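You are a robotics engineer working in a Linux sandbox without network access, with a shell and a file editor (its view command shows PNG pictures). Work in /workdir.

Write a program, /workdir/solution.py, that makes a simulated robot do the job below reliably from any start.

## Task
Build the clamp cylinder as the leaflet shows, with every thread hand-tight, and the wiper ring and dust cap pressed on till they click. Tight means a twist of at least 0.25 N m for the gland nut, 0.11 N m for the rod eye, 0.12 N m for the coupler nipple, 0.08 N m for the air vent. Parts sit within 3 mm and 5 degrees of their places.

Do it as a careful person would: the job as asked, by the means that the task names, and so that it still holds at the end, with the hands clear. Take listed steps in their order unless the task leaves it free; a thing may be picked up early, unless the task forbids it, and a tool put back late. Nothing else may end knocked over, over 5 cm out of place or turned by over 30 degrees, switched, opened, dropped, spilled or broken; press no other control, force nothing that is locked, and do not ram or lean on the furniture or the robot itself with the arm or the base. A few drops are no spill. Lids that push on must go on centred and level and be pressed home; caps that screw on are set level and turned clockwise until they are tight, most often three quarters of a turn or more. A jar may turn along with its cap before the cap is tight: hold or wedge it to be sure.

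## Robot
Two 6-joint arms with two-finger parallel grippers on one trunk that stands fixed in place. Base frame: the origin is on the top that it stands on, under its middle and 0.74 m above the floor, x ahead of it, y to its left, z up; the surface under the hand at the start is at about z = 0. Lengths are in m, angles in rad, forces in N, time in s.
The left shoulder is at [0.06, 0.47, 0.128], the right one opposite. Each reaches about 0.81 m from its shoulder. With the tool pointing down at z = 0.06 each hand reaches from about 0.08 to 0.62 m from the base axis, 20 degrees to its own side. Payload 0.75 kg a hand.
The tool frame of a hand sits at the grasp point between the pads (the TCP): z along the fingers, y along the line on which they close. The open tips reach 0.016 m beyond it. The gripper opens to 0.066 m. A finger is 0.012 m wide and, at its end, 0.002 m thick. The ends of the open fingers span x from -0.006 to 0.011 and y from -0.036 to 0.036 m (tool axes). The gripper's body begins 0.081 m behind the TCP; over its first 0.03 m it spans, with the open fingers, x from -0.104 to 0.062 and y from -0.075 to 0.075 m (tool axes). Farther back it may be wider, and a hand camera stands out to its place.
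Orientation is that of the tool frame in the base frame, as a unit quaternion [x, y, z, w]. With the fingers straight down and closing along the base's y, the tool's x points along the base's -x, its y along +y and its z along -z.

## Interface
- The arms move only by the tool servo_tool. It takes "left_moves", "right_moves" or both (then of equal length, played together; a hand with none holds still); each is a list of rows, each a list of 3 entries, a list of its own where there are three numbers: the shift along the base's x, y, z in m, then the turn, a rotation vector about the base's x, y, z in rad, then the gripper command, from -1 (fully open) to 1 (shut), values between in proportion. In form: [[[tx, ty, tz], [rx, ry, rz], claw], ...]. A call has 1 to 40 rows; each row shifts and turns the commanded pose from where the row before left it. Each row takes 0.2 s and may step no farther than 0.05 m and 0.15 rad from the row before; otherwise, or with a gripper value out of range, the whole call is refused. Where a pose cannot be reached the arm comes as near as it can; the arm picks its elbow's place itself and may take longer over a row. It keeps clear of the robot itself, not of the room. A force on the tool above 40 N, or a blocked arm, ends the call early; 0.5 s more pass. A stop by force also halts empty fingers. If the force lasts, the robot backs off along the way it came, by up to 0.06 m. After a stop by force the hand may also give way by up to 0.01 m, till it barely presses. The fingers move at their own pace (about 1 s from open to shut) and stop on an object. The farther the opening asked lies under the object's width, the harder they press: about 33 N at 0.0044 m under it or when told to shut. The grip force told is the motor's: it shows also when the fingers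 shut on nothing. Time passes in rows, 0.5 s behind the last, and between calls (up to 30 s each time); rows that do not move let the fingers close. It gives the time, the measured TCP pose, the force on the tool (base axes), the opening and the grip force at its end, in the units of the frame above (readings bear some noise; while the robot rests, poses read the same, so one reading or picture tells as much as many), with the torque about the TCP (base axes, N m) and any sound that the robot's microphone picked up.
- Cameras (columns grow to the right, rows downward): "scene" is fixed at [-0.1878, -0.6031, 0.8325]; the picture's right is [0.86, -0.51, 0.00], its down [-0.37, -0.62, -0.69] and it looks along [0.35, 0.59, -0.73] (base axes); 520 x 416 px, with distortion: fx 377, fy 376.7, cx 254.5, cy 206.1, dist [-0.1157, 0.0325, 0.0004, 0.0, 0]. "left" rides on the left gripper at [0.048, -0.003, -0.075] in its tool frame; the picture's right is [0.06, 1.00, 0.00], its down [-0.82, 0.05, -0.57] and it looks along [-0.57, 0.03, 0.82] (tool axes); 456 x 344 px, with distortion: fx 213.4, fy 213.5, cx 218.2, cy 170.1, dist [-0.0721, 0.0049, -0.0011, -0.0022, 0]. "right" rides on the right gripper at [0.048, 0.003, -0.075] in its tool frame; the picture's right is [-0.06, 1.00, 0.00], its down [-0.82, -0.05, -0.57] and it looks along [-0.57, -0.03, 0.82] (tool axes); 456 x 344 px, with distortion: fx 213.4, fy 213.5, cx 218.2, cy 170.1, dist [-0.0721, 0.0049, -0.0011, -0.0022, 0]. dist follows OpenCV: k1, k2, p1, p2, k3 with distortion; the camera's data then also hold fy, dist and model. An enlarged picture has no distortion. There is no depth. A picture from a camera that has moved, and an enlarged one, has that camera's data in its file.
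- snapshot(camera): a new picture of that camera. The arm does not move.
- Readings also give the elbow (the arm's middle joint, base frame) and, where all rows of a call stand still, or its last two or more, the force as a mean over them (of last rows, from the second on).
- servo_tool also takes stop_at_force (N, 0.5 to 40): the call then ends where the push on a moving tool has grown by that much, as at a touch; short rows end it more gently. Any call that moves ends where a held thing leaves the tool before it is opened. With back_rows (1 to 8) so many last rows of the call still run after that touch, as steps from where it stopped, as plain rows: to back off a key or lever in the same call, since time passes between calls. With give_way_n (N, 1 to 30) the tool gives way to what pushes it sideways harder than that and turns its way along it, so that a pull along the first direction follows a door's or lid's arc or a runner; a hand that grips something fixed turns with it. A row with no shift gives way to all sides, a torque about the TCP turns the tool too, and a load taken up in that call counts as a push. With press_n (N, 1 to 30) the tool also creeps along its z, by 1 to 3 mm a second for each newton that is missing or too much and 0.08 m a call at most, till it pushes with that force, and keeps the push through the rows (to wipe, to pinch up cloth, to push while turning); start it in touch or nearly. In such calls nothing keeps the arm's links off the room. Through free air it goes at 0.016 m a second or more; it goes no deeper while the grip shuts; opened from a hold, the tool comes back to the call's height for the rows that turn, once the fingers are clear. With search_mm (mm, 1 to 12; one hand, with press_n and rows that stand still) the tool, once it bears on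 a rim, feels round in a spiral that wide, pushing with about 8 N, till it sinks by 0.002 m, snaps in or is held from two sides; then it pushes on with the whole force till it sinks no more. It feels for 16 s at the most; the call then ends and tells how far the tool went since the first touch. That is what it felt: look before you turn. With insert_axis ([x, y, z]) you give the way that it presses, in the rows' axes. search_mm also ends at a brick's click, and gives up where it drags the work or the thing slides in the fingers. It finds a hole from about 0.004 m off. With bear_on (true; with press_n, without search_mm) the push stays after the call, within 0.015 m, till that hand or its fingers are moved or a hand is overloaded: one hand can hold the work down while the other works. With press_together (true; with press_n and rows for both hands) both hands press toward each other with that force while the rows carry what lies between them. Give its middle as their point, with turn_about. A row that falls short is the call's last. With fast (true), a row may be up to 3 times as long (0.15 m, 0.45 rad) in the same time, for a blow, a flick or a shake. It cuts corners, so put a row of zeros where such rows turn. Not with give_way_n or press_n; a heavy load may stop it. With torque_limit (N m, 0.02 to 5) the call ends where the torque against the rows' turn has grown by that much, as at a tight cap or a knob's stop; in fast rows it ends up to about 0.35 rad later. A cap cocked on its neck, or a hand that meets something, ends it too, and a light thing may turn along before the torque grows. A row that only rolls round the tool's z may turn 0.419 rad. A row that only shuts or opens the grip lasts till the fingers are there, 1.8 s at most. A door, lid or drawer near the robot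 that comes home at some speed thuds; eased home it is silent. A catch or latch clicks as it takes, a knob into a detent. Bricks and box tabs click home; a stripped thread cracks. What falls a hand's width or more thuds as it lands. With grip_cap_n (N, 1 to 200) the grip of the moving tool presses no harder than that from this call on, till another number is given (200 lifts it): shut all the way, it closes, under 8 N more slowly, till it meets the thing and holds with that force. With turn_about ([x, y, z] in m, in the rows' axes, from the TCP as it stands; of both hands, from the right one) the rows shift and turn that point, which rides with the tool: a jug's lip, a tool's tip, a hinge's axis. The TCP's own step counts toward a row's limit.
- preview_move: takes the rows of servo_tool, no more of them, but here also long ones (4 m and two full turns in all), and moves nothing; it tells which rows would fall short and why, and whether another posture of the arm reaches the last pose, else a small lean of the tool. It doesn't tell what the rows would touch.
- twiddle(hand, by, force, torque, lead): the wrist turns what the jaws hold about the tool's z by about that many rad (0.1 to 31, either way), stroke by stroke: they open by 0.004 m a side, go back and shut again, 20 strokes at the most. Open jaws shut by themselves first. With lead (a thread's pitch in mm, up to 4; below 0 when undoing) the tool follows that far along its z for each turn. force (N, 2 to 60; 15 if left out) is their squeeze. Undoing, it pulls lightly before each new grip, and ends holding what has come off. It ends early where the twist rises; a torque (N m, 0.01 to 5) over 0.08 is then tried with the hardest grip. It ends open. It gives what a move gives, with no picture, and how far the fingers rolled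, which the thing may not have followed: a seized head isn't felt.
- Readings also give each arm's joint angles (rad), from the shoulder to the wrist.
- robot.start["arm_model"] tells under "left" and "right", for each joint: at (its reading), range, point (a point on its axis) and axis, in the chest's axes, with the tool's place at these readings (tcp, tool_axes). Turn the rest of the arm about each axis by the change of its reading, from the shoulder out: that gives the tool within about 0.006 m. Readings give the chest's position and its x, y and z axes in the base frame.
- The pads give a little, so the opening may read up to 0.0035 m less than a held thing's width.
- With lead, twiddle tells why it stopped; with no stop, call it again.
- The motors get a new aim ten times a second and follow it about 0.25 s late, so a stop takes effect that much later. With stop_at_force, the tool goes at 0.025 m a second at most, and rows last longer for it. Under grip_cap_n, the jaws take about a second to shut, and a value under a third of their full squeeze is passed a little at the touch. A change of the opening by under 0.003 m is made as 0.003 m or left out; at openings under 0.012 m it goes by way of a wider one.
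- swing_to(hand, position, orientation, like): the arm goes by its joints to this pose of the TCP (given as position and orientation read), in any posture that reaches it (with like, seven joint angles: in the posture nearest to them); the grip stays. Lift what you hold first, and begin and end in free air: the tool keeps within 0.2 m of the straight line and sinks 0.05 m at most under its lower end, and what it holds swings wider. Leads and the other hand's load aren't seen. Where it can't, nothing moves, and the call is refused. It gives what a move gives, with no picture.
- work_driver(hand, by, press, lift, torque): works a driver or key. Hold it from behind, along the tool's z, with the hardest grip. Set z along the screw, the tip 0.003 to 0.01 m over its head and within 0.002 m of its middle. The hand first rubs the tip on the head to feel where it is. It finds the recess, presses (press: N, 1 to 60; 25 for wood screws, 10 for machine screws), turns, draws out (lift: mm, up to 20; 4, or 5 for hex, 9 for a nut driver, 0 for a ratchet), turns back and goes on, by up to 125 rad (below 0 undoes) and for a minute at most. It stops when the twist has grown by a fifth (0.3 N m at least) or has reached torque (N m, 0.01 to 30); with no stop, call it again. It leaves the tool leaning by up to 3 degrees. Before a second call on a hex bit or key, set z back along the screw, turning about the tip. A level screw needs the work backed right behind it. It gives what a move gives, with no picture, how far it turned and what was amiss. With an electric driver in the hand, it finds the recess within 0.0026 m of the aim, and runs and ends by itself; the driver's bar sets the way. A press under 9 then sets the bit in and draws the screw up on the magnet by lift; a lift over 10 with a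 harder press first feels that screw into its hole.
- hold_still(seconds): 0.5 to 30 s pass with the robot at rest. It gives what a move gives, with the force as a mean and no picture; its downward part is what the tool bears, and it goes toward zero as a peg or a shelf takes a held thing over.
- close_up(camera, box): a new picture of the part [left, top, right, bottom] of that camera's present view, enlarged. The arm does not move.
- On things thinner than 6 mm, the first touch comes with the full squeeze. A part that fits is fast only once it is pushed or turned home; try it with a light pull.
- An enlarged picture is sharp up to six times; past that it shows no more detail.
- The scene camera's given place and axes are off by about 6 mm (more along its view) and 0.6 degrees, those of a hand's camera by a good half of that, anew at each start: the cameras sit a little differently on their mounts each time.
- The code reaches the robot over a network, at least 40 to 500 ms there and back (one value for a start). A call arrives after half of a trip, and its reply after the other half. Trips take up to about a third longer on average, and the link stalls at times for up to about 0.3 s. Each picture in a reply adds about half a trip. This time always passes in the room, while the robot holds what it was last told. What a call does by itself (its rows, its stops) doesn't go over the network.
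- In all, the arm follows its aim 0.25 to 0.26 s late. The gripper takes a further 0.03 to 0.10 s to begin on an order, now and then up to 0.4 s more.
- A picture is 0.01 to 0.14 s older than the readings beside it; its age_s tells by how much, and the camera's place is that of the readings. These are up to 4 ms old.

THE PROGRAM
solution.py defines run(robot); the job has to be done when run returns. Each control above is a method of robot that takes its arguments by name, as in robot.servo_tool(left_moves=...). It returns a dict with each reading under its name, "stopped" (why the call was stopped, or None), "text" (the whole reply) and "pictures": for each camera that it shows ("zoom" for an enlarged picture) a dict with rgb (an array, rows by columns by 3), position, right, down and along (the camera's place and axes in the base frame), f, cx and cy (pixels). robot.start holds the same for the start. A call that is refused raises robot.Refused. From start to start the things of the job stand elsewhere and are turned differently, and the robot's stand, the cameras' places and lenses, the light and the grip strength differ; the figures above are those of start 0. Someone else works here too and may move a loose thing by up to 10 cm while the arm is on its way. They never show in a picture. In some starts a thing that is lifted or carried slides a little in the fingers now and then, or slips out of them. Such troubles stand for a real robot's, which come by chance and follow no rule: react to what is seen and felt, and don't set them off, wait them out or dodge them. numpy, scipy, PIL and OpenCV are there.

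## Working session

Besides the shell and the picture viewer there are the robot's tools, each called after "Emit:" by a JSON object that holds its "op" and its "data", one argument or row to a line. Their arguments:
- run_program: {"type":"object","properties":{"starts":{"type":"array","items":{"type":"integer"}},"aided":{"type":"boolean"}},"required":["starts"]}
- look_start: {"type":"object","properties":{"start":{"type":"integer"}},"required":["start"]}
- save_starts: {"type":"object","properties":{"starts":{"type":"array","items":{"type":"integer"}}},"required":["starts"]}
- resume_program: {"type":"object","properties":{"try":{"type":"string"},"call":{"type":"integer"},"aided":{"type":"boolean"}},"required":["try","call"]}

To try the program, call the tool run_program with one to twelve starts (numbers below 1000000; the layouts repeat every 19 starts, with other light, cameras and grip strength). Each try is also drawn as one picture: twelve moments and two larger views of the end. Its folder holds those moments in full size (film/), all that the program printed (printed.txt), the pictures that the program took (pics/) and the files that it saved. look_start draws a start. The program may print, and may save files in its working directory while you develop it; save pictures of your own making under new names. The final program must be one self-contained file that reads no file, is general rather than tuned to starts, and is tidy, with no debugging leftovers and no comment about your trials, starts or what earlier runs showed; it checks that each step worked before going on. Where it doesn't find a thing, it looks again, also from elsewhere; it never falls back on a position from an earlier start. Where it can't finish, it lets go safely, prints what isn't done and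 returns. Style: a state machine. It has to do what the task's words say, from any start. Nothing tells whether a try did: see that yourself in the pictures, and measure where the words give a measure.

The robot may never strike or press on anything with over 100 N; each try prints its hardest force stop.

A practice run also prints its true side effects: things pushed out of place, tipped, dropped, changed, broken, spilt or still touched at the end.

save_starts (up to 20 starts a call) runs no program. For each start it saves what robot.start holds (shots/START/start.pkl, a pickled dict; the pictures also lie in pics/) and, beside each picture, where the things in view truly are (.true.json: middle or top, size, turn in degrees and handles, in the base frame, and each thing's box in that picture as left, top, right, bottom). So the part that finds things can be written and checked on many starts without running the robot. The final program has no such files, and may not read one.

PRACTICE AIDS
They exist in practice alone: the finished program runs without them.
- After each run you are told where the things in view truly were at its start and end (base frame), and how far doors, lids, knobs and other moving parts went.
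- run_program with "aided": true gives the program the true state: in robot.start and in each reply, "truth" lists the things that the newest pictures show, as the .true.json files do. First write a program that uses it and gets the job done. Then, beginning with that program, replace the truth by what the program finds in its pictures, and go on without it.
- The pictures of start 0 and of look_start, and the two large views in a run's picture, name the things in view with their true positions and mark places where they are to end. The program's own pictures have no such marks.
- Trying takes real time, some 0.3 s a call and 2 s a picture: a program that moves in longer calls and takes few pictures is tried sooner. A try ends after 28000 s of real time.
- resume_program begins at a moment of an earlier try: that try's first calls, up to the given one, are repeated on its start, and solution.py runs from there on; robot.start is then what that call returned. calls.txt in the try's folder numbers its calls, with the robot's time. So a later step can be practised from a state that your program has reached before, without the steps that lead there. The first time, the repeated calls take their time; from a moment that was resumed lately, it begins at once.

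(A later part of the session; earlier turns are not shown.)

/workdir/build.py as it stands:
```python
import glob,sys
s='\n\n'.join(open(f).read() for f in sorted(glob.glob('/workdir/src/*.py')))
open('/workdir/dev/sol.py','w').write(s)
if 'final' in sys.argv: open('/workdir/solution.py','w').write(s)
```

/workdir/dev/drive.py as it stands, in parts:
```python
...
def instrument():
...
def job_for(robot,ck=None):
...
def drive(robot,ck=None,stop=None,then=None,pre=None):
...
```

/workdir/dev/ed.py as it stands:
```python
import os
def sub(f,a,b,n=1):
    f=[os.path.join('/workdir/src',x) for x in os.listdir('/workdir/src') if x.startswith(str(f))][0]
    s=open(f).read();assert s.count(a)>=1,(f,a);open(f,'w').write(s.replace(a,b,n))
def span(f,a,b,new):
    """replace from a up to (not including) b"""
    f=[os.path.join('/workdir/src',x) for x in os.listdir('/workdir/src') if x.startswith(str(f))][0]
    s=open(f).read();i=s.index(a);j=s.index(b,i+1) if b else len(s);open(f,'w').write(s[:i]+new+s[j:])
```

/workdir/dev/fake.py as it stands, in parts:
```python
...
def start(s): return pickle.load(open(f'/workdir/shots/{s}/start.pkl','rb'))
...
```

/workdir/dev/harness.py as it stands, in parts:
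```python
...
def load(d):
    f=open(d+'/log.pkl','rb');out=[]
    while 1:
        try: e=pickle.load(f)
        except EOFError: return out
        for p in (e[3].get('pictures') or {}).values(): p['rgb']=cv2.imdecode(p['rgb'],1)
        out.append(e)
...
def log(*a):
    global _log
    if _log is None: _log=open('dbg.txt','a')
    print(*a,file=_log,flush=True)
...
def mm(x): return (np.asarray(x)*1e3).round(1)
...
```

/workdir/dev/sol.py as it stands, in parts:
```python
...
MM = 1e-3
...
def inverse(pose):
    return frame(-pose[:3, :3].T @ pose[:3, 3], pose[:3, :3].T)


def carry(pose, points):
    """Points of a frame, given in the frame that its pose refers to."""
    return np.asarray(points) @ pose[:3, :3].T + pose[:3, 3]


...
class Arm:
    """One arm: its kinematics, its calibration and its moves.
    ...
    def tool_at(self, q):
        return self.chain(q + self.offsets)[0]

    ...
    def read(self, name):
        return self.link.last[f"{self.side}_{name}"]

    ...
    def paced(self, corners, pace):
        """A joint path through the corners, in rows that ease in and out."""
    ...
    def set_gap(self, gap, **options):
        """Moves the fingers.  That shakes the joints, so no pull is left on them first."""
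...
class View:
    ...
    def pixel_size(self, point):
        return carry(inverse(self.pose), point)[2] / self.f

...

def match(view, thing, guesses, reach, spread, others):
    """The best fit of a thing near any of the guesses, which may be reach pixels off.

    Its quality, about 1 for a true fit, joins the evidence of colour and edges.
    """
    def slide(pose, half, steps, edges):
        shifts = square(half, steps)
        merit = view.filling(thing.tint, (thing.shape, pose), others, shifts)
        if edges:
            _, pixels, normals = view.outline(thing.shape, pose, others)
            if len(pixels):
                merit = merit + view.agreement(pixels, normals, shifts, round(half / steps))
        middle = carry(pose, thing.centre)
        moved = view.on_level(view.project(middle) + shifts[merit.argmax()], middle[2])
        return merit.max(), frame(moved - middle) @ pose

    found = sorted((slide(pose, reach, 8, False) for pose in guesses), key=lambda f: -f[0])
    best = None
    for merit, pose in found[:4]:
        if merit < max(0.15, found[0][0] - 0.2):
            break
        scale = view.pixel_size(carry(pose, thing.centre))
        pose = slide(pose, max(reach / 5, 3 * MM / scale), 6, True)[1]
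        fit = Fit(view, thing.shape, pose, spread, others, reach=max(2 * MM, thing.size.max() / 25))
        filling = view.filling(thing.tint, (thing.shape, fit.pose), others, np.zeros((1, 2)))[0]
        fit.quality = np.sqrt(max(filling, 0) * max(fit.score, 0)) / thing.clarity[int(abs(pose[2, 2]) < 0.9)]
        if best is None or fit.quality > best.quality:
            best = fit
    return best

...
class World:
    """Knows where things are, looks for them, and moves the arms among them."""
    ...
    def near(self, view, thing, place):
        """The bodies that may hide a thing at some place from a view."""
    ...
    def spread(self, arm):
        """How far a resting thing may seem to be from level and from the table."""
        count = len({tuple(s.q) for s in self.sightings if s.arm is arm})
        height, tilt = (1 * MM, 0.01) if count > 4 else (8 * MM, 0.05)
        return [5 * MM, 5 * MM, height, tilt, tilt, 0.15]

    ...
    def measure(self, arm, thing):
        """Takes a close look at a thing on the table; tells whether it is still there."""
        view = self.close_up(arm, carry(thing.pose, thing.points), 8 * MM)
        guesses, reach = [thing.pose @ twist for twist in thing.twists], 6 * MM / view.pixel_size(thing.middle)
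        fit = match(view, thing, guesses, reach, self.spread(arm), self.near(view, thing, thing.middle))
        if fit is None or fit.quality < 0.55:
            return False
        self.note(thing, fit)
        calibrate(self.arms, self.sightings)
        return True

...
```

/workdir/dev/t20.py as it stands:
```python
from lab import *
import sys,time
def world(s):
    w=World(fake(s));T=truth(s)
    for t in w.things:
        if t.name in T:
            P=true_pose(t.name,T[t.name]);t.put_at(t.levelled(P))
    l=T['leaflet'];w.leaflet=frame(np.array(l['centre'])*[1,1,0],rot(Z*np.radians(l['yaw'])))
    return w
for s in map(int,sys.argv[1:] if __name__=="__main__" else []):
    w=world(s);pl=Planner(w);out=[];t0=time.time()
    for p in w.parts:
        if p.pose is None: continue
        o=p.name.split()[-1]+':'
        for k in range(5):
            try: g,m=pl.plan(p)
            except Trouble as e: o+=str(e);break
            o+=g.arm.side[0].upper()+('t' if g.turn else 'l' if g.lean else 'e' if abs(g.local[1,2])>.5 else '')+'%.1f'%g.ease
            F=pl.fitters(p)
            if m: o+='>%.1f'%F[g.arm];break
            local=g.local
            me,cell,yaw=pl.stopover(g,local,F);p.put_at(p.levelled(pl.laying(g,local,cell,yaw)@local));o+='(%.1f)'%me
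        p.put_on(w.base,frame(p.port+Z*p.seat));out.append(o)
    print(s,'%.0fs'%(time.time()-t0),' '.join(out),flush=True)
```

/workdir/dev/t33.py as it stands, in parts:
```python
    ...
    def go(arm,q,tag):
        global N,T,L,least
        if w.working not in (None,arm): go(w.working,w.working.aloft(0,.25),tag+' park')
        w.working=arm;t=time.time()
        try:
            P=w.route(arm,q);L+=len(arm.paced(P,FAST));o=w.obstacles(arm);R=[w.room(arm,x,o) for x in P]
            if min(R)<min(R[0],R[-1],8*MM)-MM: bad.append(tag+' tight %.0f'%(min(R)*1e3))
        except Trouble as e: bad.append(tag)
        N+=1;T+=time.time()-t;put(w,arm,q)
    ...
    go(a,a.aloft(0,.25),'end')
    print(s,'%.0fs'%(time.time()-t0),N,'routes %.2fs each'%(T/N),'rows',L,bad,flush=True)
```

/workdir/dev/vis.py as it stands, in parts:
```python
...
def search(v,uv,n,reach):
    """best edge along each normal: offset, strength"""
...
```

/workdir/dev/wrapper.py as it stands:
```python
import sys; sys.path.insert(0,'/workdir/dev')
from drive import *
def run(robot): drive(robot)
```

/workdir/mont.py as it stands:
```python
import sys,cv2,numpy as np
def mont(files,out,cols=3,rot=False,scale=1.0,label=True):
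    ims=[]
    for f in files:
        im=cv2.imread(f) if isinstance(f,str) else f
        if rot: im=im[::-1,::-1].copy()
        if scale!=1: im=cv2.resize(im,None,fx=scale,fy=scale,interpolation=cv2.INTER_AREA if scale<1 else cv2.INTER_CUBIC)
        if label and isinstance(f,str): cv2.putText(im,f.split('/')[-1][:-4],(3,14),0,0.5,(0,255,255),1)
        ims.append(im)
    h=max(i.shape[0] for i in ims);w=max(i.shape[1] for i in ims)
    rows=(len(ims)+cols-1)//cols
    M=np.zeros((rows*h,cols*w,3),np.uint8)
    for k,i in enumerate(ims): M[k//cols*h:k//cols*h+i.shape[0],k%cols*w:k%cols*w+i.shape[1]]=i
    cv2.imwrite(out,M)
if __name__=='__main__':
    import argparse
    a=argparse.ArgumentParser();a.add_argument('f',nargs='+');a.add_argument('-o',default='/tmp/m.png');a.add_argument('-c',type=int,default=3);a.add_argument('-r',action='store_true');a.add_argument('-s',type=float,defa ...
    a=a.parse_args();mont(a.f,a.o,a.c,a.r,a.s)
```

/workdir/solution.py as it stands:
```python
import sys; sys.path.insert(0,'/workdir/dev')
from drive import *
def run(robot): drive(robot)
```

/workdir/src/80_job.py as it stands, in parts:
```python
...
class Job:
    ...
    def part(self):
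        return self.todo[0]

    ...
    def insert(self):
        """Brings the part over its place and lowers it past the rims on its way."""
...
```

```bash
cd /workdir
cd runs; t(){ grep -B$3 -m$4 "TROUBLE $2" 051_start$1/dbg.txt | cut -c1-150; echo; }; t 68 "pick something" 9 1; t 72 "pick the hand" 10 1; t 70 "pick the rod" 5 2;  python3 ../mont.py $(ls 051_start70/v_*rod_eye* | grep -v "mounted\|held" | head -5) $(ls 051_start72/v_*rod_eye* | grep -v "mounted\|held" | head -5) -c 5 -s 0.55 -o /tmp/a.png
```

```text
   66 t124 servo r 9  [ 312.5 -214.5  313.2] F -3 -2 -2 Tz -0.06 roll -1.974 gap 65.9 0   
   68 t129 servo r 12  [ 153.9 -123.   309.6] F -2 -6 -4 Tz -0.05 roll -2.615 gap 65.9 0   
== choose air vent call 69 t129 [   7.  -348.7    8.5] tilt 90.0
   plan right yaw 1.76 lean -0.3 turn 0.0 ease -0.97 gap 50.0 mounts False cpu 2.4
== pick air vent call 69 t129 [   7.  -348.7    8.5] tilt 90.0
   70 t142 servo r 33  [  21.1 -347.4   62.4] F -2 0 2 Tz -0.04 roll 0.093 gap 50.0 0   
   zoom 71 air vent q1.02 e0.48 n206 [  20.3 -345.8    8.7] 
   72 t144 servo r 4  [  21.1 -348.2   56. ] F 0 -1 2 Tz 0.1 roll 0.096 gap 50.0 0  right hand out of reach, approached as far as the arm can: row 2 (
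   73 t145 servo r 3  [  21.1 -348.2   56. ] F 0 -0 1 Tz 0.12 roll 0.096 gap 50.0 0  right hand out of reach, approached as far as the arm can: row 1 
!! TROUBLE pick something is in the hand's way

== pick stop tube call 420 t738 [142.1 357.5   0. ] tilt 0.0
   421 t745 servo r 19  [ 318.2 -470.4  314.6] F 5 1 3 Tz -0.07 roll -0.047 gap 26.4 0   
   422 t749 servo l 12  [155.9 357.2  65. ] F -1 -2 3 Tz 0.04 roll 0.171 gap 46.0 0   
   zoom 423 stop tube q1.05 e0.95 n215 [141.  355.4  14.7] [ -0.8  -2.   -0.2   7.9 -21.4  -0.5]
   424 t751 servo l 4  [154.4 356.5  39.9] F 2 0 3 Tz -0.02 roll 0.237 gap 46.0 0   
   425 t752 servo l 2  [154.2 354.3  31.9] F 3 -1 4 Tz -0.08 roll 0.243 gap 46.0 0   
   426 t753 servo l 1  [154.6 353.8  29.3] F 2 -4 4 Tz -0.07 roll 0.243 gap 46.0 0  left hand out of reach, approached as far as the arm can: row 1 (r
   427 t754 servo l 1  [154.5 353.9  29.2] F 3 -3 5 Tz -0.07 roll 0.243 gap 46.0 0  left hand out of reach, approached as far as the arm can: row 1 (r
   428 t755 servo l 1  [154.5 353.9  29.2] F 4 -4 4 Tz -0.08 roll 0.243 gap 46.0 0  left hand out of reach, approached as far as the arm can: row 1 (r
     settled False [ 1.6 -1.5  6.2 -2.4 -5.1  1.7] -> [  1.9  -1.6   3.7  -7.2 -10.9  -1.5] in 3
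!! TROUBLE pick the hand cannot get at the stop tube

== choose rod eye call 588 t1054 [ 110.3 -241.1   14.1] tilt 97.0
   plan right yaw -2.88 lean 0.87 turn 1.6 ease 0.70 gap 53.8 mounts False cpu 0.6
== pick rod eye call 588 t1054 [ 110.3 -241.1   14.1] tilt 97.0
   589 t1063 servo r 28  [ 144.9 -235.5   66.3] F -1 -0 3 Tz 0.02 roll -2.747 gap 54.4 0   
   zoom 590 rod eye q0.46 e0.15 n243 [ 121.5 -234.6   11.2] [-14.2   1.6   0.2   1.   -2.2 -72.3]
!! TROUBLE pick the rod eye is not where it was
--
   zoom 595 rod eye q1.02 e0.65 n228 [ 135.1 -235.2   11.9] 
   plan right yaw -2.85 lean 0.87 turn 1.6 ease 0.20 gap 53.8 mounts False cpu 6.2
== pick rod eye call 595 t1070 [ 110.  -242.8   14.1] tilt 97.0
   596 t1080 servo r 14  [ 145.3 -232.7   72.3] F 0 1 3 Tz 0.07 roll -2.742 gap 54.4 0   
   zoom 597 rod eye q0.38 e0.11 n241 [ 123.7 -237.8   11.2] [-10.5  -3.7   0.2   0.4   0.1  49.7]
!! TROUBLE pick the rod eye is not where it was
```

View /tmp/a.png

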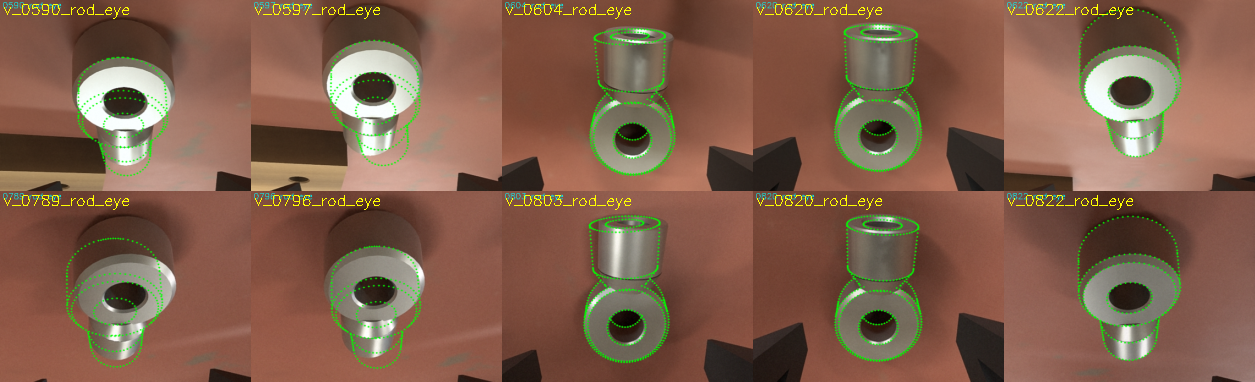

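```bash
cd /workdir/dev; cat replay.py | head -40; sed -n 1,40p harness.py | cut -c1-200
```

```text
"""offline: run inspect on logged wide pictures; zooms faked by upsampling"""
from lab import *
class Rep:
    def __init__(s,L): s.start=L[0][3]
    def snapshot(s,camera): return s.cur
    def close_up(s,camera,box):
        p=s.cur['pictures'][camera];v=View(p,s.w.arms[camera=='right']);k=456/(box[2]-box[0]);s.nz+=1
        M=np.array([[k,0,-k*box[0]],[0,k,-k*box[1]]],float)
        return dict(s.cur,pictures={'zoom':dict({k:p[k] for k in('position','right','down','along')},rgb=cv2.warpAffine(v.rgb,M,(456,344),flags=cv2.INTER_CUBIC),f=v.f*k,cx=(v.middle[0]-box[0])*k,cy=(v.middle[1]-box[1])*k)})
for d in sorted(glob.glob('../runs/01[12]_*'))[:int(sys.argv[1])]:
    L=load(d);r=Rep(L);w=r.w=World(r);r.nz=0;V=[];t=time.time()
    for n,name,a,e in L:
        w.link.last.update(e)
        if name=='snapshot': r.cur=e;V.append(w.inspect(w.arms[a['camera']=='right']))
    m=w.locate_leaflet(V);T=views(d)[2]
    print(d,r.nz,len(w.sightings),round(time.time()-t),'leaflet',round(m,2),(difference(w.leaflet,T['leaflet'])[[0,1,5]]*1e3).round())
    print('  ',' '.join(f"{n.split()[-1][:4]}{'-' if t.pose is None else np.round((t.middle-carry(T[n],t.centre))[:2]*1e3)}" for n,t in w.things.items()))
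"""dev only: logs calls and pictures"""
import pickle,numpy as np,cv2,time
np.set_printoptions(precision=4,suppress=True,linewidth=200)
class Logged:
    def __init__(s,robot):
        s._r=robot;s.start=robot.start;s.Refused=robot.Refused;s.f=open('log.pkl','wb');s.n=0;s.put('start',{},robot.start)
    def put(s,name,a,r):
        r=dict(r)
        if r.get('pictures'):
            r['pictures']={k:dict(p,rgb=cv2.imencode('.png',np.asarray(p['rgb']))[1]) for k,p in r['pictures'].items()}
        pickle.dump((s.n,name,a,r),s.f);s.f.flush()
    def __getattr__(s,name):
        def f(**a):
            r=getattr(s._r,name)(**a);s.n+=1;s.put(name,a,r);return r
        return f
def load(d):
    f=open(d+'/log.pkl','rb');out=[]
    while 1:
        try: e=pickle.load(f)
        except EOFError: return out
        for p in (e[3].get('pictures') or {}).values(): p['rgb']=cv2.imdecode(p['rgb'],1)
        out.append(e)
def spy_match(sol):
    m0=sol.match
    def m(view,thing,guesses,*a):
        f=m0(view,thing,guesses,*a)
        if view.f>220: print('   zoom',view.arm.link.robot.n,thing.name,'-' if f is None else f'q{f.quality:.2f} e{f.score:.2f} n{f.count} {sol.carry(f.pose,thing.centre).round(3)}')
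        return f
    sol.match=m
def save(w,name,extra=None):
    r=w.link.robot;w.link.robot=None;pickle.dump((r.n,w,extra),open(f'ck_{name}_{r.n}.pkl','wb'));w.link.robot=r
def restore(robot,path):
    import glob
    n,w,extra=pickle.load(open(glob.glob('/workdir/runs/'+path+'*.pkl')[0],'rb'));w.link.robot=Logged(robot);w.link.robot.n=n;w.link.last.update(robot.start);return w
_log=None
def log(*a):
    global _log
    if _log is None: _log=open('dbg.txt','a')
    print(*a,file=_log,flush=True)
def _nm(sh):
```

```bash
cd /workdir/dev; python3 - <<'E'
from ed import *
sub(60,'''def match(view, thing, guesses, reach, spread, others):
    """The best fit of a thing near any of the guesses, which may be reach pixels off.
''','''def match(view, thing, guesses, reach, spread, others, expected=()):
    """The best fit of a thing at any expected pose or up to reach pixels from any guess.
''')
sub(60,'''    best = None
    for merit, pose in found[:4]:
        if merit < max(0.15, found[0][0] - 0.2):
            break
''','''    best = None
    for pose in [*expected] + [pose for merit, pose in found[:4] if merit > max(0.15, found[0][0] - 0.2)]:
''')
sub(65,'''        guesses, reach = [thing.pose @ twist for twist in thing.twists], 6 * MM / view.pixel_size(thing.middle)
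        fit = match(view, thing, guesses, reach, self.spread(arm), self.near(view, thing, thing.middle))''','''        guesses = [thing.pose @ twist for twist in thing.twists]
        fit = match(view, thing, guesses, 6 * MM / view.pixel_size(thing.middle), self.spread(arm),
                    self.near(view, thing, thing.middle), [thing.pose])''')
E
cd ..; python3 build.py; cd dev; cat > rep5.py <<'E'
"""offline: replay logged replies from checkpoints: rep5.py RUN CK[:ncalls] ..."""
import sys,os;sys.path.insert(0,'/workdir/dev')
import drive as D,harness,sol
from harness import load
run=sys.argv[1];L={e[0]:e for e in load('/workdir/runs/'+run)}
class End(Exception): pass
class Rep:
    class Refused(Exception): pass
    def __init__(s,n,last): s.n,s.last,s.start=n,last,{}
    def __getattr__(s,name):
        def f(**a):
            s.n+=1
            if s.n>s.last or s.n not in L or L[s.n][1]!=name: raise End
            return L[s.n][3]
        return f
os.makedirs('/tmp/rep5',exist_ok=True);os.chdir('/tmp/rep5');harness._log=sys.stdout
D.instrument()
for a in sys.argv[2:]:
    n,k=(list(map(int,a.split(':')))+[3])[:2]
    job,state=D.job_for(Rep(n,n+k),f'{run}/{n}')
    try: job.run(state)
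    except End: pass
E
python3 rep5.py 051_start70 588:2 595:2 | grep -v servo | cut -c1-140; ls ../runs/051_start72/ck_07[89]* | xargs -n1 basename | tr '\n' ' '; python3 rep5.py 051_start72 787:2 794:2 | grep -v servo | cut -c1-140;  python3 rep5.py 049_start46 108:2 117:2 | grep -v servo | cut -c1-220
```

```text
== choose rod eye call 588 t1054 [ 110.3 -241.1   14.1] tilt 97.0
   plan right yaw -2.88 lean 0.87 turn 1.6 ease 0.70 gap 53.8 mounts False cpu 0.5
== pick rod eye call 588 t1054 [ 110.3 -241.1   14.1] tilt 97.0
   zoom 590 rod eye q1.06 e0.85 n264 [ 135.8 -232.5   11.2] [   0.     4.5    0.3   -0.1   -0.2 -105.9]
ck_0787_choose_eye.pkl ck_0791_choose_eye.pkl ck_0798_choose_eye.pkl == choose rod eye call 787 t1339 [ 324.6 -408.5   14.1] tilt 97.0
   plan right yaw 2.81 lean 0.87 turn 1.6 ease 0.73 gap 53.8 mounts False cpu 0.4
== pick rod eye call 787 t1339 [ 324.6 -408.5   14.1] tilt 97.0
   zoom 789 rod eye q1.10 e0.82 n273 [ 350.4 -415.8   10.8] [   2.9    4.4   -0.2   -2.4    0.5 -137.8]
== choose air vent call 108 t208 [244.8  40.5   0. ] tilt 0.0
   plan left yaw 4.74 lean 0 turn 0.0 ease 0.95 gap 37.0 mounts True cpu 0.4
== pick air vent call 108 t208 [244.8  40.5   0. ] tilt 0.0
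   zoom 110 air vent q1.20 e0.69 n166 [245.   40.4  14.9] 
== choose air vent call 110 t216 [245.1  40.4   0. ] tilt 0.0
   plan left yaw 4.20 lean 0 turn 0.0 ease 0.91 gap 37.0 mounts True cpu 0.4
== pick air vent call 110 t216 [245.1  40.4   0. ] tilt 0.0
== insert air vent call 117 t226 [242.9  41.8  39.9] tilt 0.6
   119 HELD air vent True e [0.4, 0.67] n [146, 144] [ 0.8  0.8 29.8] axis [  13.8  -10.6 -999.8] change [   0.2    0.3    0.2   -2.5   10.5 -435. ]Traceback (most recent call last):
  File "/workdir/dev/rep5.py", line 20, in <module>
    job,state=D.job_for(Rep(n,n+k),f'{run}/{n}')
              ~~~~~~~~~^^^^^^^^^^^^^^^^^^^^^^^^^
  File "/workdir/dev/drive.py", line 66, in job_for
    n,job,nm=pickle.load(open(sorted(glob.glob(f'/workdir/runs/{run}*/ck_{int(n):04d}*.pkl'))[0],'rb'))
                              ~~~~~~~~~~~~~~~~~~~~~~~~~~~~~~~~~~~~~~~~~~~~~~~~~~~~~~~~~~~~~~~^^^
IndexError: list index out of range
Traceback (most recent call last):
  File "/workdir/dev/rep5.py", line 20, in <module>
    job,state=D.job_for(Rep(n,n+k),f'{run}/{n}')
              ~~~~~~~~~^^^^^^^^^^^^^^^^^^^^^^^^^
  File "/workdir/dev/drive.py", line 66, in job_for
    n,job,nm=pickle.load(open(sorted(glob.glob(f'/workdir/runs/{run}*/ck_{int(n):04d}*.pkl'))[0],'rb'))
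                              ~~~~~~~~~~~~~~~~~~~~~~~~~~~~~~~~~~~~~~~~~~~~~~~~~~~~~~~~~~~~~~~^^^
IndexError: list index out of range
```

```bash
cd /workdir/dev; cat >> drive.py <<'E'
def fumble(robot,p=.35,only=None):
    """stress test: let go of the load part-way through carries"""
    rng=np.random.default_rng(int(abs(robot.start['left_position'][0]*1e4+robot.start['right_ft_force'][0]*77+robot.start['pictures']['left']['f']*1e3)))
    g0=sol.World.go;f0=sol.Arm.follow;S={'w':None,'n':{}}
    def go(w,arm,goal):
        S['w']=w
        try: return g0(w,arm,goal)
        finally: S['w']=None
    def follow(arm,path,**o):
        w=S['w'];part=w and w.load(arm)
        if part and len(path)>6 and S['n'].get(part.name,0)<2 and (only is None or part.name in only) and rng.random()<p:
            S['n'][part.name]=S['n'].get(part.name,0)+1
            k=int(rng.integers(2,min(len(path)-1,30)));f0(arm,path[:k+1],**o)
            log('FUMBLE',part,'row',k,'of',len(path),mm(part.middle),'rel',mm(carry(inverse(w.base.pose),part.middle)))
            arm.set_gap(arm.gap+10*MM);arm.set_gap(0);return 'fumbled'
        return f0(arm,path,**o)
    sol.World.go=go;sol.Arm.follow=follow
E
cd ..; cat > solution.py <<'E'
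import sys; sys.path.insert(0,'/workdir/dev')
from drive import *
def run(robot): fumble(robot);drive(robot)
E
cp solution.py dev/wrapper_fumble.py
```

```text
(no output)
```

Emit:
{"op": "run_program", "data": {
  "starts": [74,75,79,85,86,89]
}}

```text
start 74: the program ran to its end; ended at 2308 s after 1346 calls; force stops 0; side effects: hc rod was dropped, not set down; hc nipple was dropped, not set down; hc eye was dropped, not set down; picture: runs/052_start74/film.png
truly, at the start (base frame, m): cylinder body middle [0.31, -0.066, 0.056], turned 100.0 degrees; piston rod middle [0.124, 0.03, 0.08], turned 48.0 degrees; stop tube middle [0.265, 0.103, 0.015], turned 126.0 degrees; return spring middle [-0.002, 0.279, 0.027], turned 39.0 degrees; guide bush middle [0.237, 0.358, 0.011], turned -159.0 degrees; rod seal middle [0.321, 0.335, 0.004], turned -10.0 degrees; coupler nipple middle [0.193, 0.061, 0.011], turned -53.0 degrees; air vent middle [0.223, -0.058, 0.009], turned 91.0 degrees; dust cap middle [0.16, -0.387, 0.011], turned 19.0 degrees; gland nut middle [0.182, -0.288, 0.02], turned 175.0 degrees; wiper ring middle [0.432, -0.269, 0.006], turned -3.0 degrees; rod eye middle [0.134, -0.099, 0.011], turned 143.0 degrees; leaflet middle [0.487, 0.192, 0.133], turned -91.0 degrees; fitting holder middle [0.1, -0.225, 0.01], turned -90.0 degrees
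truly, at the end (base frame, m): cylinder body middle [0.31, -0.062, 0.056], turned 98.0 degrees; piston rod middle [0.311, -0.073, 0.104], turned -97.0 degrees; coupler nipple middle [0.301, 0.0, 0.063], turned 88.0 degrees; air vent middle [0.32, -0.133, 0.095], turned 27.0 degrees; dust cap middle [0.301, 0.0, 0.076], turned 93.0 degrees; gland nut middle [0.312, -0.073, 0.119], turned -13.0 degrees; wiper ring middle [0.492, -0.008, 0.009], turned -49.0 degrees; rod eye middle [0.312, -0.073, 0.195], turned 100.0 degrees; leaflet middle [0.487, 0.192, 0.133], turned -91.0 degrees; fitting holder middle [0.1, -0.225, 0.01], turned -90.0 degrees
set_down: fumbled
insert: fumbled
set_down: fumbled
set_down: fumbled
set_down: fumbled
set_down: fumbled
insert: fumbled
insert: fumbled
insert: fumbled
set_down: fumbled
insert: fumbled
insert: fumbled
choose: the wiper ring is nowhere to be seen
The wiper ring is at its seat, but it is not sure to be fast.
insert: fumbled
The cylinder is built.

start 75: the program ran to its end; ended at 752 s after 336 calls; force stops 0; side effects: none; picture: runs/052_start75/film.png
truly, at the start (base frame, m): cylinder body middle [0.237, -0.069, 0.056], turned -25.0 degrees; piston rod middle [0.085, 0.034, 0.08], turned 169.0 degrees; stop tube middle [0.286, 0.18, 0.015], turned -157.0 degrees; return spring middle [0.303, 0.082, 0.027], turned 64.0 degrees; guide bush middle [0.219, 0.198, 0.011], turned -122.0 degrees; rod seal middle [0.179, 0.105, 0.004], turned -89.0 degrees; coupler nipple middle [0.232, 0.107, 0.011], turned -32.0 degrees; air vent middle [0.255, -0.388, 0.009], turned 174.0 degrees; dust cap middle [0.338, -0.187, 0.011], turned 115.0 degrees; gland nut middle [0.145, -0.355, 0.02], turned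 26.0 degrees; wiper ring middle [0.09, -0.068, 0.006], turned -103.0 degrees; rod eye middle [0.219, -0.215, 0.011], turned 35.0 degrees; leaflet middle [0.483, 0.087, 0.133], turned -80.0 degrees; fitting holder middle [0.1, -0.225, 0.01], turned -90.0 degrees
truly, at the end (base frame, m): cylinder body middle [0.235, -0.072, 0.056], turned -23.0 degrees; piston rod middle [0.085, 0.034, 0.08], turned 169.0 degrees; stop tube middle [0.286, 0.18, 0.015], turned -157.0 degrees; return spring middle [0.265, 0.021, 0.027], turned 63.0 degrees; guide bush middle [0.219, 0.198, 0.011], turned -122.0 degrees; rod seal middle [0.179, 0.105, 0.004], turned -89.0 degrees; coupler nipple middle [-0.005, 0.177, 0.011], turned 28.0 degrees; air vent middle [0.169, -0.044, 0.095], turned 121.0 degrees; dust cap middle [0.338, -0.187, 0.011], turned 115.0 degrees; gland nut middle [0.145, -0.355, 0.02], turned 26.0 degrees; wiper ring middle [0.09, -0.068, 0.006], turned -103.0 degrees; rod eye middle [0.219, -0.215, 0.011], turned 35.0 degrees; fitting holder middle [0.1, -0.225, 0.01], turned -90.0 degrees
set_down: fumbled
set_down: fumbled
set_down: no room to set the coupler nipple down
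set_down: no room to set the coupler nipple down
set_down: no room to set the coupler nipple down
set_down: no room to set the coupler nipple down
set_down: no room to set the coupler nipple down
set_down: no room to set the coupler nipple down
set_down: no room to set the coupler nipple down
set_down: no room to set the coupler nipple down
set_down: no room to set the coupler nipple down
set_down: no room to set the coupler nipple down
set_down: no room to set the coupler nipple down
set_down: no room to set the coupler nipple down
set_down: no room to set the coupler nipple down
set_down: no room to set the coupler nipple down
set_down: no room to set the coupler nipple down
set_down: no room to set the coupler nipple down
set_down: no room to set the coupler nipple down
set_down: no room to set the coupler nipple down
set_down: no room to set the coupler nipple down
set_down: no room to set the coupler nipple down
Not done: coupler nipple, dust cap, piston rod, stop tube, return spring, guide bush, rod seal, gland nut, wiper ring, rod eye

start 79: the program ran to its end; ended at 1274 s after 587 calls; force stops 0; side effects: none; picture: runs/052_start79/film.png
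truly, at the start (base frame, m): cylinder body middle [0.12, 0.099, 0.056], turned 79.0 degrees; piston rod middle [0.248, 0.113, 0.08], turned -116.0 degrees; stop tube middle [0.254, 0.196, 0.015], turned 157.0 degrees; return spring middle [0.199, 0.318, 0.027], turned 142.0 degrees; guide bush middle [0.286, 0.461, 0.011], turned 23.0 degrees; rod seal middle [0.097, 0.33, 0.004], turned 89.0 degrees; coupler nipple middle [0.11, -0.309, 0.011], turned -35.0 degrees; air vent middle [0.252, 0.038, 0.009], turned 62.0 degrees; dust cap middle [0.226, -0.218, 0.011], turned 9.0 degrees; gland nut middle [0.148, -0.065, 0.02], turned -61.0 degrees; wiper ring middle [0.263, -0.118, 0.006], turned 118.0 degrees; rod eye middle [-0.002, -0.296, 0.011], turned 94.0 degrees; leaflet middle [0.47, 0.273, 0.133], turned -89.0 degrees; fitting holder middle [0.1, -0.225, 0.01], turned -90.0 degrees
truly, at the end (base frame, m): cylinder body middle [0.119, 0.104, 0.056], turned 78.0 degrees; piston rod middle [0.248, 0.113, 0.08], turned -116.0 degrees; stop tube middle [0.254, 0.196, 0.015], turned 157.0 degrees; return spring middle [0.199, 0.318, 0.027], turned 142.0 degrees; guide bush middle [0.286, 0.461, 0.011], turned 23.0 degrees; rod seal middle [0.097, 0.33, 0.004], turned 89.0 degrees; coupler nipple middle [0.026, 0.194, 0.02], turned -59.0 degrees; air vent middle [0.104, 0.034, 0.095], turned -106.0 degrees; dust cap middle [0.226, -0.218, 0.011], turned 9.0 degrees; gland nut middle [0.148, -0.065, 0.02], turned -61.0 degrees; wiper ring middle [0.263, -0.118, 0.006], turned 118.0 degrees; rod eye middle [-0.002, -0.296, 0.011], turned 94.0 degrees; leaflet middle [0.473, 0.273, 0.133], turned -90.0 degrees; fitting holder middle [0.1, -0.225, 0.01], turned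 -90.0 degrees
set_down: fumbled
set_down: fumbled
choose: the coupler nipple is nowhere to be seen
check: the coupler nipple is not in its place
choose: the coupler nipple is nowhere to be seen
check: the coupler nipple is not in its place
pick: the coupler nipple is not where it was
set_down: fumbled
Not done: coupler nipple, dust cap, piston rod, stop tube, return spring, guide bush, rod seal, gland nut, wiper ring, rod eye

start 85: the program ran to its end; ended at 1055 s after 525 calls; force stops 0; side effects: hc nipple on the floor; picture: runs/052_start85/film.png
truly, at the start (base frame, m): cylinder body middle [0.252, 0.004, 0.056], turned 139.0 degrees; piston rod middle [0.253, 0.194, 0.08], turned -160.0 degrees; stop tube middle [0.31, 0.168, 0.015], turned -113.0 degrees; return spring middle [0.221, 0.441, 0.027], turned 87.0 degrees; guide bush middle [0.162, 0.14, 0.011], turned 156.0 degrees; rod seal middle [0.363, 0.127, 0.004], turned 114.0 degrees; coupler nipple middle [0.042, -0.081, 0.011], turned 0.0 degrees; air vent middle [0.163, -0.313, 0.009], turned -154.0 degrees; dust cap middle [0.267, -0.279, 0.011], turned 172.0 degrees; gland nut middle [0.317, -0.153, 0.02], turned -37.0 degrees; wiper ring middle [0.262, -0.367, 0.006], turned 65.0 degrees; rod eye middle [0.335, -0.276, 0.011], turned -19.0 degrees; leaflet middle [0.503, 0.3, 0.133], turned -90.0 degrees; fitting holder middle [0.1, -0.175, 0.01], turned -90.0 degrees
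truly, at the end (base frame, m): cylinder body middle [0.252, 0.002, 0.056], turned 138.0 degrees; piston rod middle [0.253, 0.194, 0.08], turned -160.0 degrees; stop tube middle [0.31, 0.168, 0.015], turned -113.0 degrees; return spring middle [0.221, 0.441, 0.027], turned 87.0 degrees; guide bush middle [0.162, 0.14, 0.011], turned 156.0 degrees; rod seal middle [0.363, 0.127, 0.004], turned 114.0 degrees; air vent middle [0.305, -0.046, 0.095], turned -15.0 degrees; dust cap middle [0.267, -0.279, 0.011], turned 172.0 degrees; gland nut middle [0.317, -0.153, 0.02], turned -37.0 degrees; wiper ring middle [0.262, -0.367, 0.006], turned 65.0 degrees; rod eye middle [0.335, -0.276, 0.011], turned -19.0 degrees; leaflet middle [0.503, 0.3, 0.133], turned -90.0 degrees
set_down: fumbled
set_down: fumbled
insert: stopped in row 5 (right hand): the held thing left the tool; the commanded pose is now the measured one
set_down: fumbled
set_down: fumbled
choose: the coupler nipple is nowhere to be seen
check: the coupler nipple is not in its place
choose: the coupler nipple is nowhere to be seen
check: the coupler nipple is not in its place
choose: the coupler nipple is nowhere to be seen
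check: the coupler nipple is not in its place
Not done: coupler nipple, dust cap, piston rod, stop tube, return spring, guide bush, rod seal, gland nut, wiper ring, rod eye

start 86: the program ran to its end; ended at 1118 s after 583 calls; force stops 0; side effects: hc nipple on the floor; picture: runs/052_start86/film.png
truly, at the start (base frame, m): cylinder body middle [0.217, 0.006, 0.056], turned -90.0 degrees; piston rod middle [0.222, 0.146, 0.08], turned 176.0 degrees; stop tube middle [0.087, 0.164, 0.015], turned 129.0 degrees; return spring middle [0.172, 0.371, 0.027], turned 107.0 degrees; guide bush middle [0.299, -0.05, 0.011], turned 89.0 degrees; rod seal middle [0.121, -0.048, 0.004], turned 141.0 degrees; coupler nipple middle [0.096, -0.103, 0.011], turned 107.0 degrees; air vent middle [0.273, -0.387, 0.009], turned 112.0 degrees; dust cap middle [0.317, -0.176, 0.011], turned -98.0 degrees; gland nut middle [0.13, -0.338, 0.02], turned 80.0 degrees; wiper ring middle [0.226, -0.198, 0.006], turned 82.0 degrees; rod eye middle [0.233, -0.125, 0.011], turned -57.0 degrees; leaflet middle [0.453, 0.107, 0.133], turned -95.0 degrees; fitting holder middle [0.1, -0.225, 0.01], turned -90.0 degrees
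truly, at the end (base frame, m): cylinder body middle [0.218, 0.005, 0.056], turned -90.0 degrees; piston rod middle [0.222, 0.146, 0.08], turned 176.0 degrees; stop tube middle [0.087, 0.164, 0.015], turned 129.0 degrees; return spring middle [0.172, 0.371, 0.027], turned 107.0 degrees; guide bush middle [0.299, -0.05, 0.011], turned 89.0 degrees; rod seal middle [0.121, -0.048, 0.004], turned 141.0 degrees; air vent middle [0.218, 0.077, 0.095], turned 149.0 degrees; dust cap middle [0.317, -0.176, 0.011], turned -98.0 degrees; gland nut middle [0.13, -0.338, 0.02], turned 80.0 degrees; wiper ring middle [0.226, -0.198, 0.006], turned 82.0 degrees; rod eye middle [0.233, -0.125, 0.011], turned -57.0 degrees; leaflet middle [0.453, 0.107, 0.133], turned -95.0 degrees; fitting holder middle [0.1, -0.225, 0.01], turned -90.0 degrees
set_down: fumbled
choose: the coupler nipple is nowhere to be seen
check: the coupler nipple is not in its place
choose: the coupler nipple is nowhere to be seen
check: the coupler nipple is not in its place
choose: the coupler nipple is nowhere to be seen
check: the coupler nipple is not in its place
Not done: coupler nipple, dust cap, piston rod, stop tube, return spring, guide bush, rod seal, gland nut, wiper ring, rod eye

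start 89: the program ran to its end; ended at 445 s after 216 calls; force stops 0; side effects: none; picture: runs/052_start89/film.png
truly, at the start (base frame, m): cylinder body middle [0.213, -0.006, 0.056], turned 180.0 degrees; piston rod middle [0.277, 0.096, 0.08], turned 48.0 degrees; stop tube middle [0.199, 0.459, 0.015], turned 110.0 degrees; return spring middle [0.072, 0.093, 0.027], turned -47.0 degrees; guide bush middle [0.001, 0.095, 0.011], turned -156.0 degrees; rod seal middle [0.199, 0.193, 0.004], turned -24.0 degrees; coupler nipple middle [0.077, 0.158, 0.011], turned 133.0 degrees; air vent middle [0.254, -0.271, 0.009], turned -154.0 degrees; dust cap middle [0.302, -0.263, 0.011], turned -76.0 degrees; gland nut middle [0.162, -0.136, 0.02], turned 151.0 degrees; wiper ring middle [0.19, -0.23, 0.006], turned 4.0 degrees; rod eye middle [0.128, -0.233, 0.011], turned 98.0 degrees; leaflet middle [0.438, 0.256, 0.133], turned -96.0 degrees; fitting holder middle [0.05, -0.175, 0.01], turned -90.0 degrees
truly, at the end (base frame, m): cylinder body middle [0.213, -0.008, 0.056], turned 178.0 degrees; piston rod middle [0.277, 0.096, 0.08], turned 48.0 degrees; stop tube middle [0.199, 0.459, 0.015], turned 110.0 degrees; return spring middle [0.075, 0.082, 0.027], turned -46.0 degrees; guide bush middle [0.001, 0.095, 0.011], turned -156.0 degrees; rod seal middle [0.199, 0.193, 0.004], turned -24.0 degrees; coupler nipple middle [0.04, 0.101, 0.011], turned -146.0 degrees; air vent middle [0.285, -0.011, 0.095], turned 102.0 degrees; dust cap middle [0.302, -0.263, 0.011], turned -76.0 degrees; gland nut middle [0.162, -0.136, 0.02], turned 151.0 degrees; wiper ring middle [0.19, -0.23, 0.006], turned 4.0 degrees; rod eye middle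 [0.128, -0.233, 0.011], turned 98.0 degrees; leaflet middle [0.438, 0.256, 0.133], turned -96.0 degrees
set_down: fumbled
choose: no way to take the coupler nipple
choose: no way to take the coupler nipple
choose: no way to take the coupler nipple
choose: no way to take the coupler nipple
choose: no way to take the coupler nipple
choose: no way to take the coupler nipple
choose: no way to take the coupler nipple
choose: no way to take the coupler nipple
choose: no way to take the coupler nipple
Not done: coupler nipple, dust cap, piston rod, stop tube, return spring, guide bush, rod seal, gland nut, wiper ring, rod eye
```

```bash
cd /workdir
cd runs; python3 - <<'E'
import re,glob,numpy as np
for f in sorted(glob.glob('052_*/dbg.txt')):
    L=open(f).read().split('\n');o=[]
    for i,l in enumerate(L):
        m=re.match(r'FUMBLE (.*) row (\d+) of (\d+) \[(.*?)\]',l)
        if m:
            p=np.array(m[4].split(),float);d='?'
            for k in L[i:]:
                n=re.match(r'== pick '+m[1]+r' call \d+ t\d+ \[(.*?)\]',k)
                if n: d='%.0f'%np.linalg.norm((np.array(n[1].split(),float)-p)[:2]);break
            o.append(f'{m[1].split()[-1]} r{m[2]}/{m[3]} z{p[2]:.0f} d{d}')
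    print(f[4:11],'; '.join(o))
print('natural')
for f in sorted(glob.glob('04[3-9]_*/dbg.txt')+glob.glob('05[1-2]_*/dbg.txt')):
    L=open(f).read().split('\n');o=[]
    for i,l in enumerate(L):
        m=re.search(r' t(\d+) servo . +(\d+) .*?\[(.*?)\].*stopped in row (\d+).*held thing',l)
        if m:
            g=[x for x in L[:i] if 'grip_cap' in x][-1];t0=int(re.search(r' t(\d+) ',g)[1]);nm=[x for x in L[:i] if x.startswith('== ')][-1].split(' call')[0].split()
            p=np.array(m[3].split(),float);d='?'
            for k in L[i:]:
                n=re.match(r'== pick \w+ '+nm[-1]+r' call \d+ t\d+ \[(.*?)\]',k)
                if n: d='%.0f'%np.linalg.norm((np.array(n[1].split(),float)-p)[:2]);break
            o.append(f'{nm[1]} {nm[-1]} +{int(m[1])-t0}s z{p[2]:.0f} d{d}')
    if o: print(f[:11],'; '.join(o))
E
```

```text
start74 vent r12/14 z55 d61; vent r17/31 z182 d64; nipple r10/18 z126 d19; nipple r2/8 z77 d21; cap r11/29 z188 d94; cap r8/43 z122 d67; rod r5/13 z215 d1; tube r8/16 z230 d159; tube r7/16 z220 d141; bush r12/15 z70 d5; ring r13/16 z223 d148; ring r12/16 z236 d?; eye r16/34 z298 d24
start75 vent r14/27 z80 d85; nipple r14/18 z120 d202
start79 vent r18/24 z113 d20; nipple r20/41 z277 d129; nipple r23/26 z83 d18
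start85 vent r3/10 z80 d39; vent r7/12 z80 d16; nipple r19/29 z297 d222; nipple r12/32 z103 d?
start86 nipple r20/50 z311 d?
start89 nipple r4/31 z143 d?
natural
046_start0/ pick nipple +2s z48 d28; pick nipple +2s z66 d25; set_down eye +13s z89 d140
046_start1/ set_down rod +8s z149 d87; insert nut +7s z226 d14
046_start9/ set_down nipple +14s z161 d207
049_start39 set_down seal +6s z70 d25; set_down eye +6s z154 d11
049_start45 set_down vent +8s z94 d90; pick vent +3s z56 d59; insert spring +7s z314 d100
051_start61 insert spring +8s z238 d72; pick spring +4s z60 d26
052_start85 insert vent +6s z181 d94
052_start89 set_down nipple +6s z154 d?
```

```bash
cd /workdir/runs; ls 052_start74/film | tail -4 | tr '\n' ' '; grep -A60 "FUMBLE coupler" 052_start79/dbg.txt | grep "FUMBLE\|nipple" | cut -c1-110 | head -14; grep "FUMBLE coupler\|== pick coupler" 052_start79/dbg.txt 052_start8[56]/dbg.txt | cut -c1-130; python3 ../mont.py $(ls 052_start74/film/* | tail -1) $(ls 052_start86/film/* | tail -1) -c 2 -s 0.75 -o /tmp/a.png
```

```text
08_1279s.png 09_1582s.png 10_1947s.png 11_2308s.png FUMBLE coupler nipple row 20 of 41 [123.8 148.9 276.8] rel [ 62.2   0.7 276.8]
== recover coupler nipple call 270 t517 [105.7 144.1 270.7] tilt 73.1
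== choose coupler nipple call 272 t520 
   zoom 277 coupler nipple q0.34 e0.16 n21 [247.5  61.5  11. ] 
   zoom 280 coupler nipple - 
   zoom 281 coupler nipple q0.34 e0.12 n164 [302.9 -48.   19.8] 
   zoom 285 coupler nipple q0.80 e0.28 n73 [239.7 108.2  11.1] 
   zoom 288 coupler nipple q0.23 e0.78 n31 [257.8 145.1  20. ] 
   zoom 291 coupler nipple q0.60 e0.20 n82 [251.9 196.4  11. ] 
   zoom 292 coupler nipple q0.00 e0.20 n80 [237.5 109.7  20. ] 
   zoom 293 coupler nipple q0.00 e0.12 n75 [381.8 328.7  11.1] 
   zoom 294 coupler nipple q0.40 e0.23 n100 [251.5 194.   20. ] 
   zoom 298 coupler nipple q0.00 e0.43 n47 [388.   80.1  11. ] 
   zoom 299 coupler nipple q0.32 e0.12 n163 [ 365.4 -285.9   19.9] 
052_start79/dbg.txt:== pick coupler nipple call 238 t442 [ 115.3 -298.8   11. ] tilt 90.0
052_start79/dbg.txt:== pick coupler nipple call 257 t482 [230.  -30.7  11. ] tilt 90.0
052_start79/dbg.txt:FUMBLE coupler nipple row 20 of 41 [123.8 148.9 276.8] rel [ 62.2   0.7 276.8]
052_start79/dbg.txt:== pick coupler nipple call 512 t1070 [246.2 190.8  40. ] tilt 180.0
052_start79/dbg.txt:== pick coupler nipple call 551 t1186 [355.6 457.5  11. ] tilt 90.0
052_start79/dbg.txt:FUMBLE coupler nipple row 23 of 26 [277.5 281.9  82.9] rel [ 222.5 -121.4   82.9]
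052_start79/dbg.txt:== pick coupler nipple call 568 t1230 [268.2 266.4  11. ] tilt 90.0
052_start85/dbg.txt:== pick coupler nipple call 235 t430 [ 43.  -62.8  11. ] tilt 90.0
052_start85/dbg.txt:FUMBLE coupler nipple row 19 of 29 [ 47.8  97.5 296.6] rel [227.4  65.7 296.6]
052_start85/dbg.txt:== pick coupler nipple call 262 t492 [ 63.2 319.3  11. ] tilt 90.0
052_start85/dbg.txt:FUMBLE coupler nipple row 12 of 32 [ 42.5 311.2 102.6] rel [375.9 -89.4 102.6]
052_start86/dbg.txt:== pick coupler nipple call 304 t501 [  76.7 -109.7   11. ] tilt 90.0
052_start86/dbg.txt:== pick coupler nipple call 324 t544 [   7.5 -179.5   11. ] tilt 90.0
052_start86/dbg.txt:FUMBLE coupler nipple row 20 of 50 [  -0.4 -228.4  311.3] rel [ 243.1 -220.   311.3]
```

View /tmp/a.png

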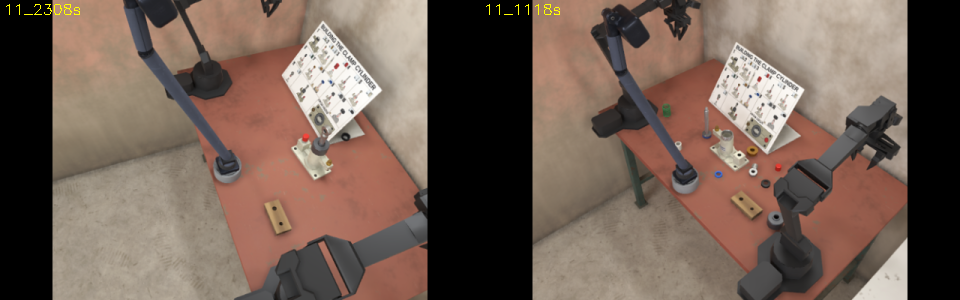

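```bash
cd /workdir/dev; python3 - <<'E'
s=open('t33.py').read()
s=s.replace("least=1\n","least=1;H=[];H2=[];X=[]\n",1)
s=s.replace("            if min(R)<","""            ld=w.load(arm)
            if ld:
                Q=np.array([carry(arm.tool_at(x)@ld.local,ld.centre) for x in arm.paced(P,FAST)]);(H2 if 'ins' in tag and ld.rims[0]>.1 else H).extend(Q[:,2]);X.extend(Q[:,0])
            if min(R)<""")
s=s.replace("'rows',L,bad","'rows',L,'low: n',len(H),'mean %.0f'%(1e3*np.mean(H)),'>150:',(np.array(H)>.15).sum(),'tall: n',len(H2),'mean %.0f'%(1e3*np.mean(H2)),'x<80:',(np.array(X)<.08).sum(),bad")
open('t33.py','w').write(s)
E
cat > r33.sh <<'E'
(python3 t33.py 0 1 3 5 9 > /tmp/a.txt 2>&1 &  python3 t33.py 10 11 13 16 18 > /tmp/b.txt 2>&1; wait); cat /tmp/a.txt /tmp/b.txt
E
sh r33.sh
```

```text
0 44s 40 routes 0.78s each rows 939 low: n 200 mean 132 >150: 53 tall: n 173 mean 224 x<80: 42 []
1 62s 51 routes 0.70s each rows 1181 low: n 288 mean 135 >150: 97 tall: n 191 mean 220 x<80: 110 []
3 54s 44 routes 0.75s each rows 941 low: n 213 mean 123 >150: 57 tall: n 168 mean 216 x<80: 34 []
5 57s 46 routes 0.74s each rows 952 low: n 210 mean 132 >150: 83 tall: n 163 mean 217 x<80: 111 []
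9 94s 43 routes 0.78s each rows 943 low: n 222 mean 127 >150: 62 tall: n 171 mean 231 x<80: 61 []
10 83s 48 routes 0.69s each rows 945 low: n 218 mean 150 >150: 82 tall: n 193 mean 223 x<80: 87 []
11 75s 57 routes 0.67s each rows 1197 low: n 291 mean 120 >150: 59 tall: n 180 mean 218 x<80: 63 []
13 41s 31 routes 0.93s each rows 821 low: n 170 mean 133 >150: 46 tall: n 185 mean 233 x<80: 40 []
16 61s 44 routes 0.83s each rows 1044 low: n 320 mean 190 >150: 242 tall: n 156 mean 212 x<80: 67 []
18 59s 49 routes 0.74s each rows 1102 low: n 245 mean 135 >150: 92 tall: n 187 mean 229 x<80: 34 []
```

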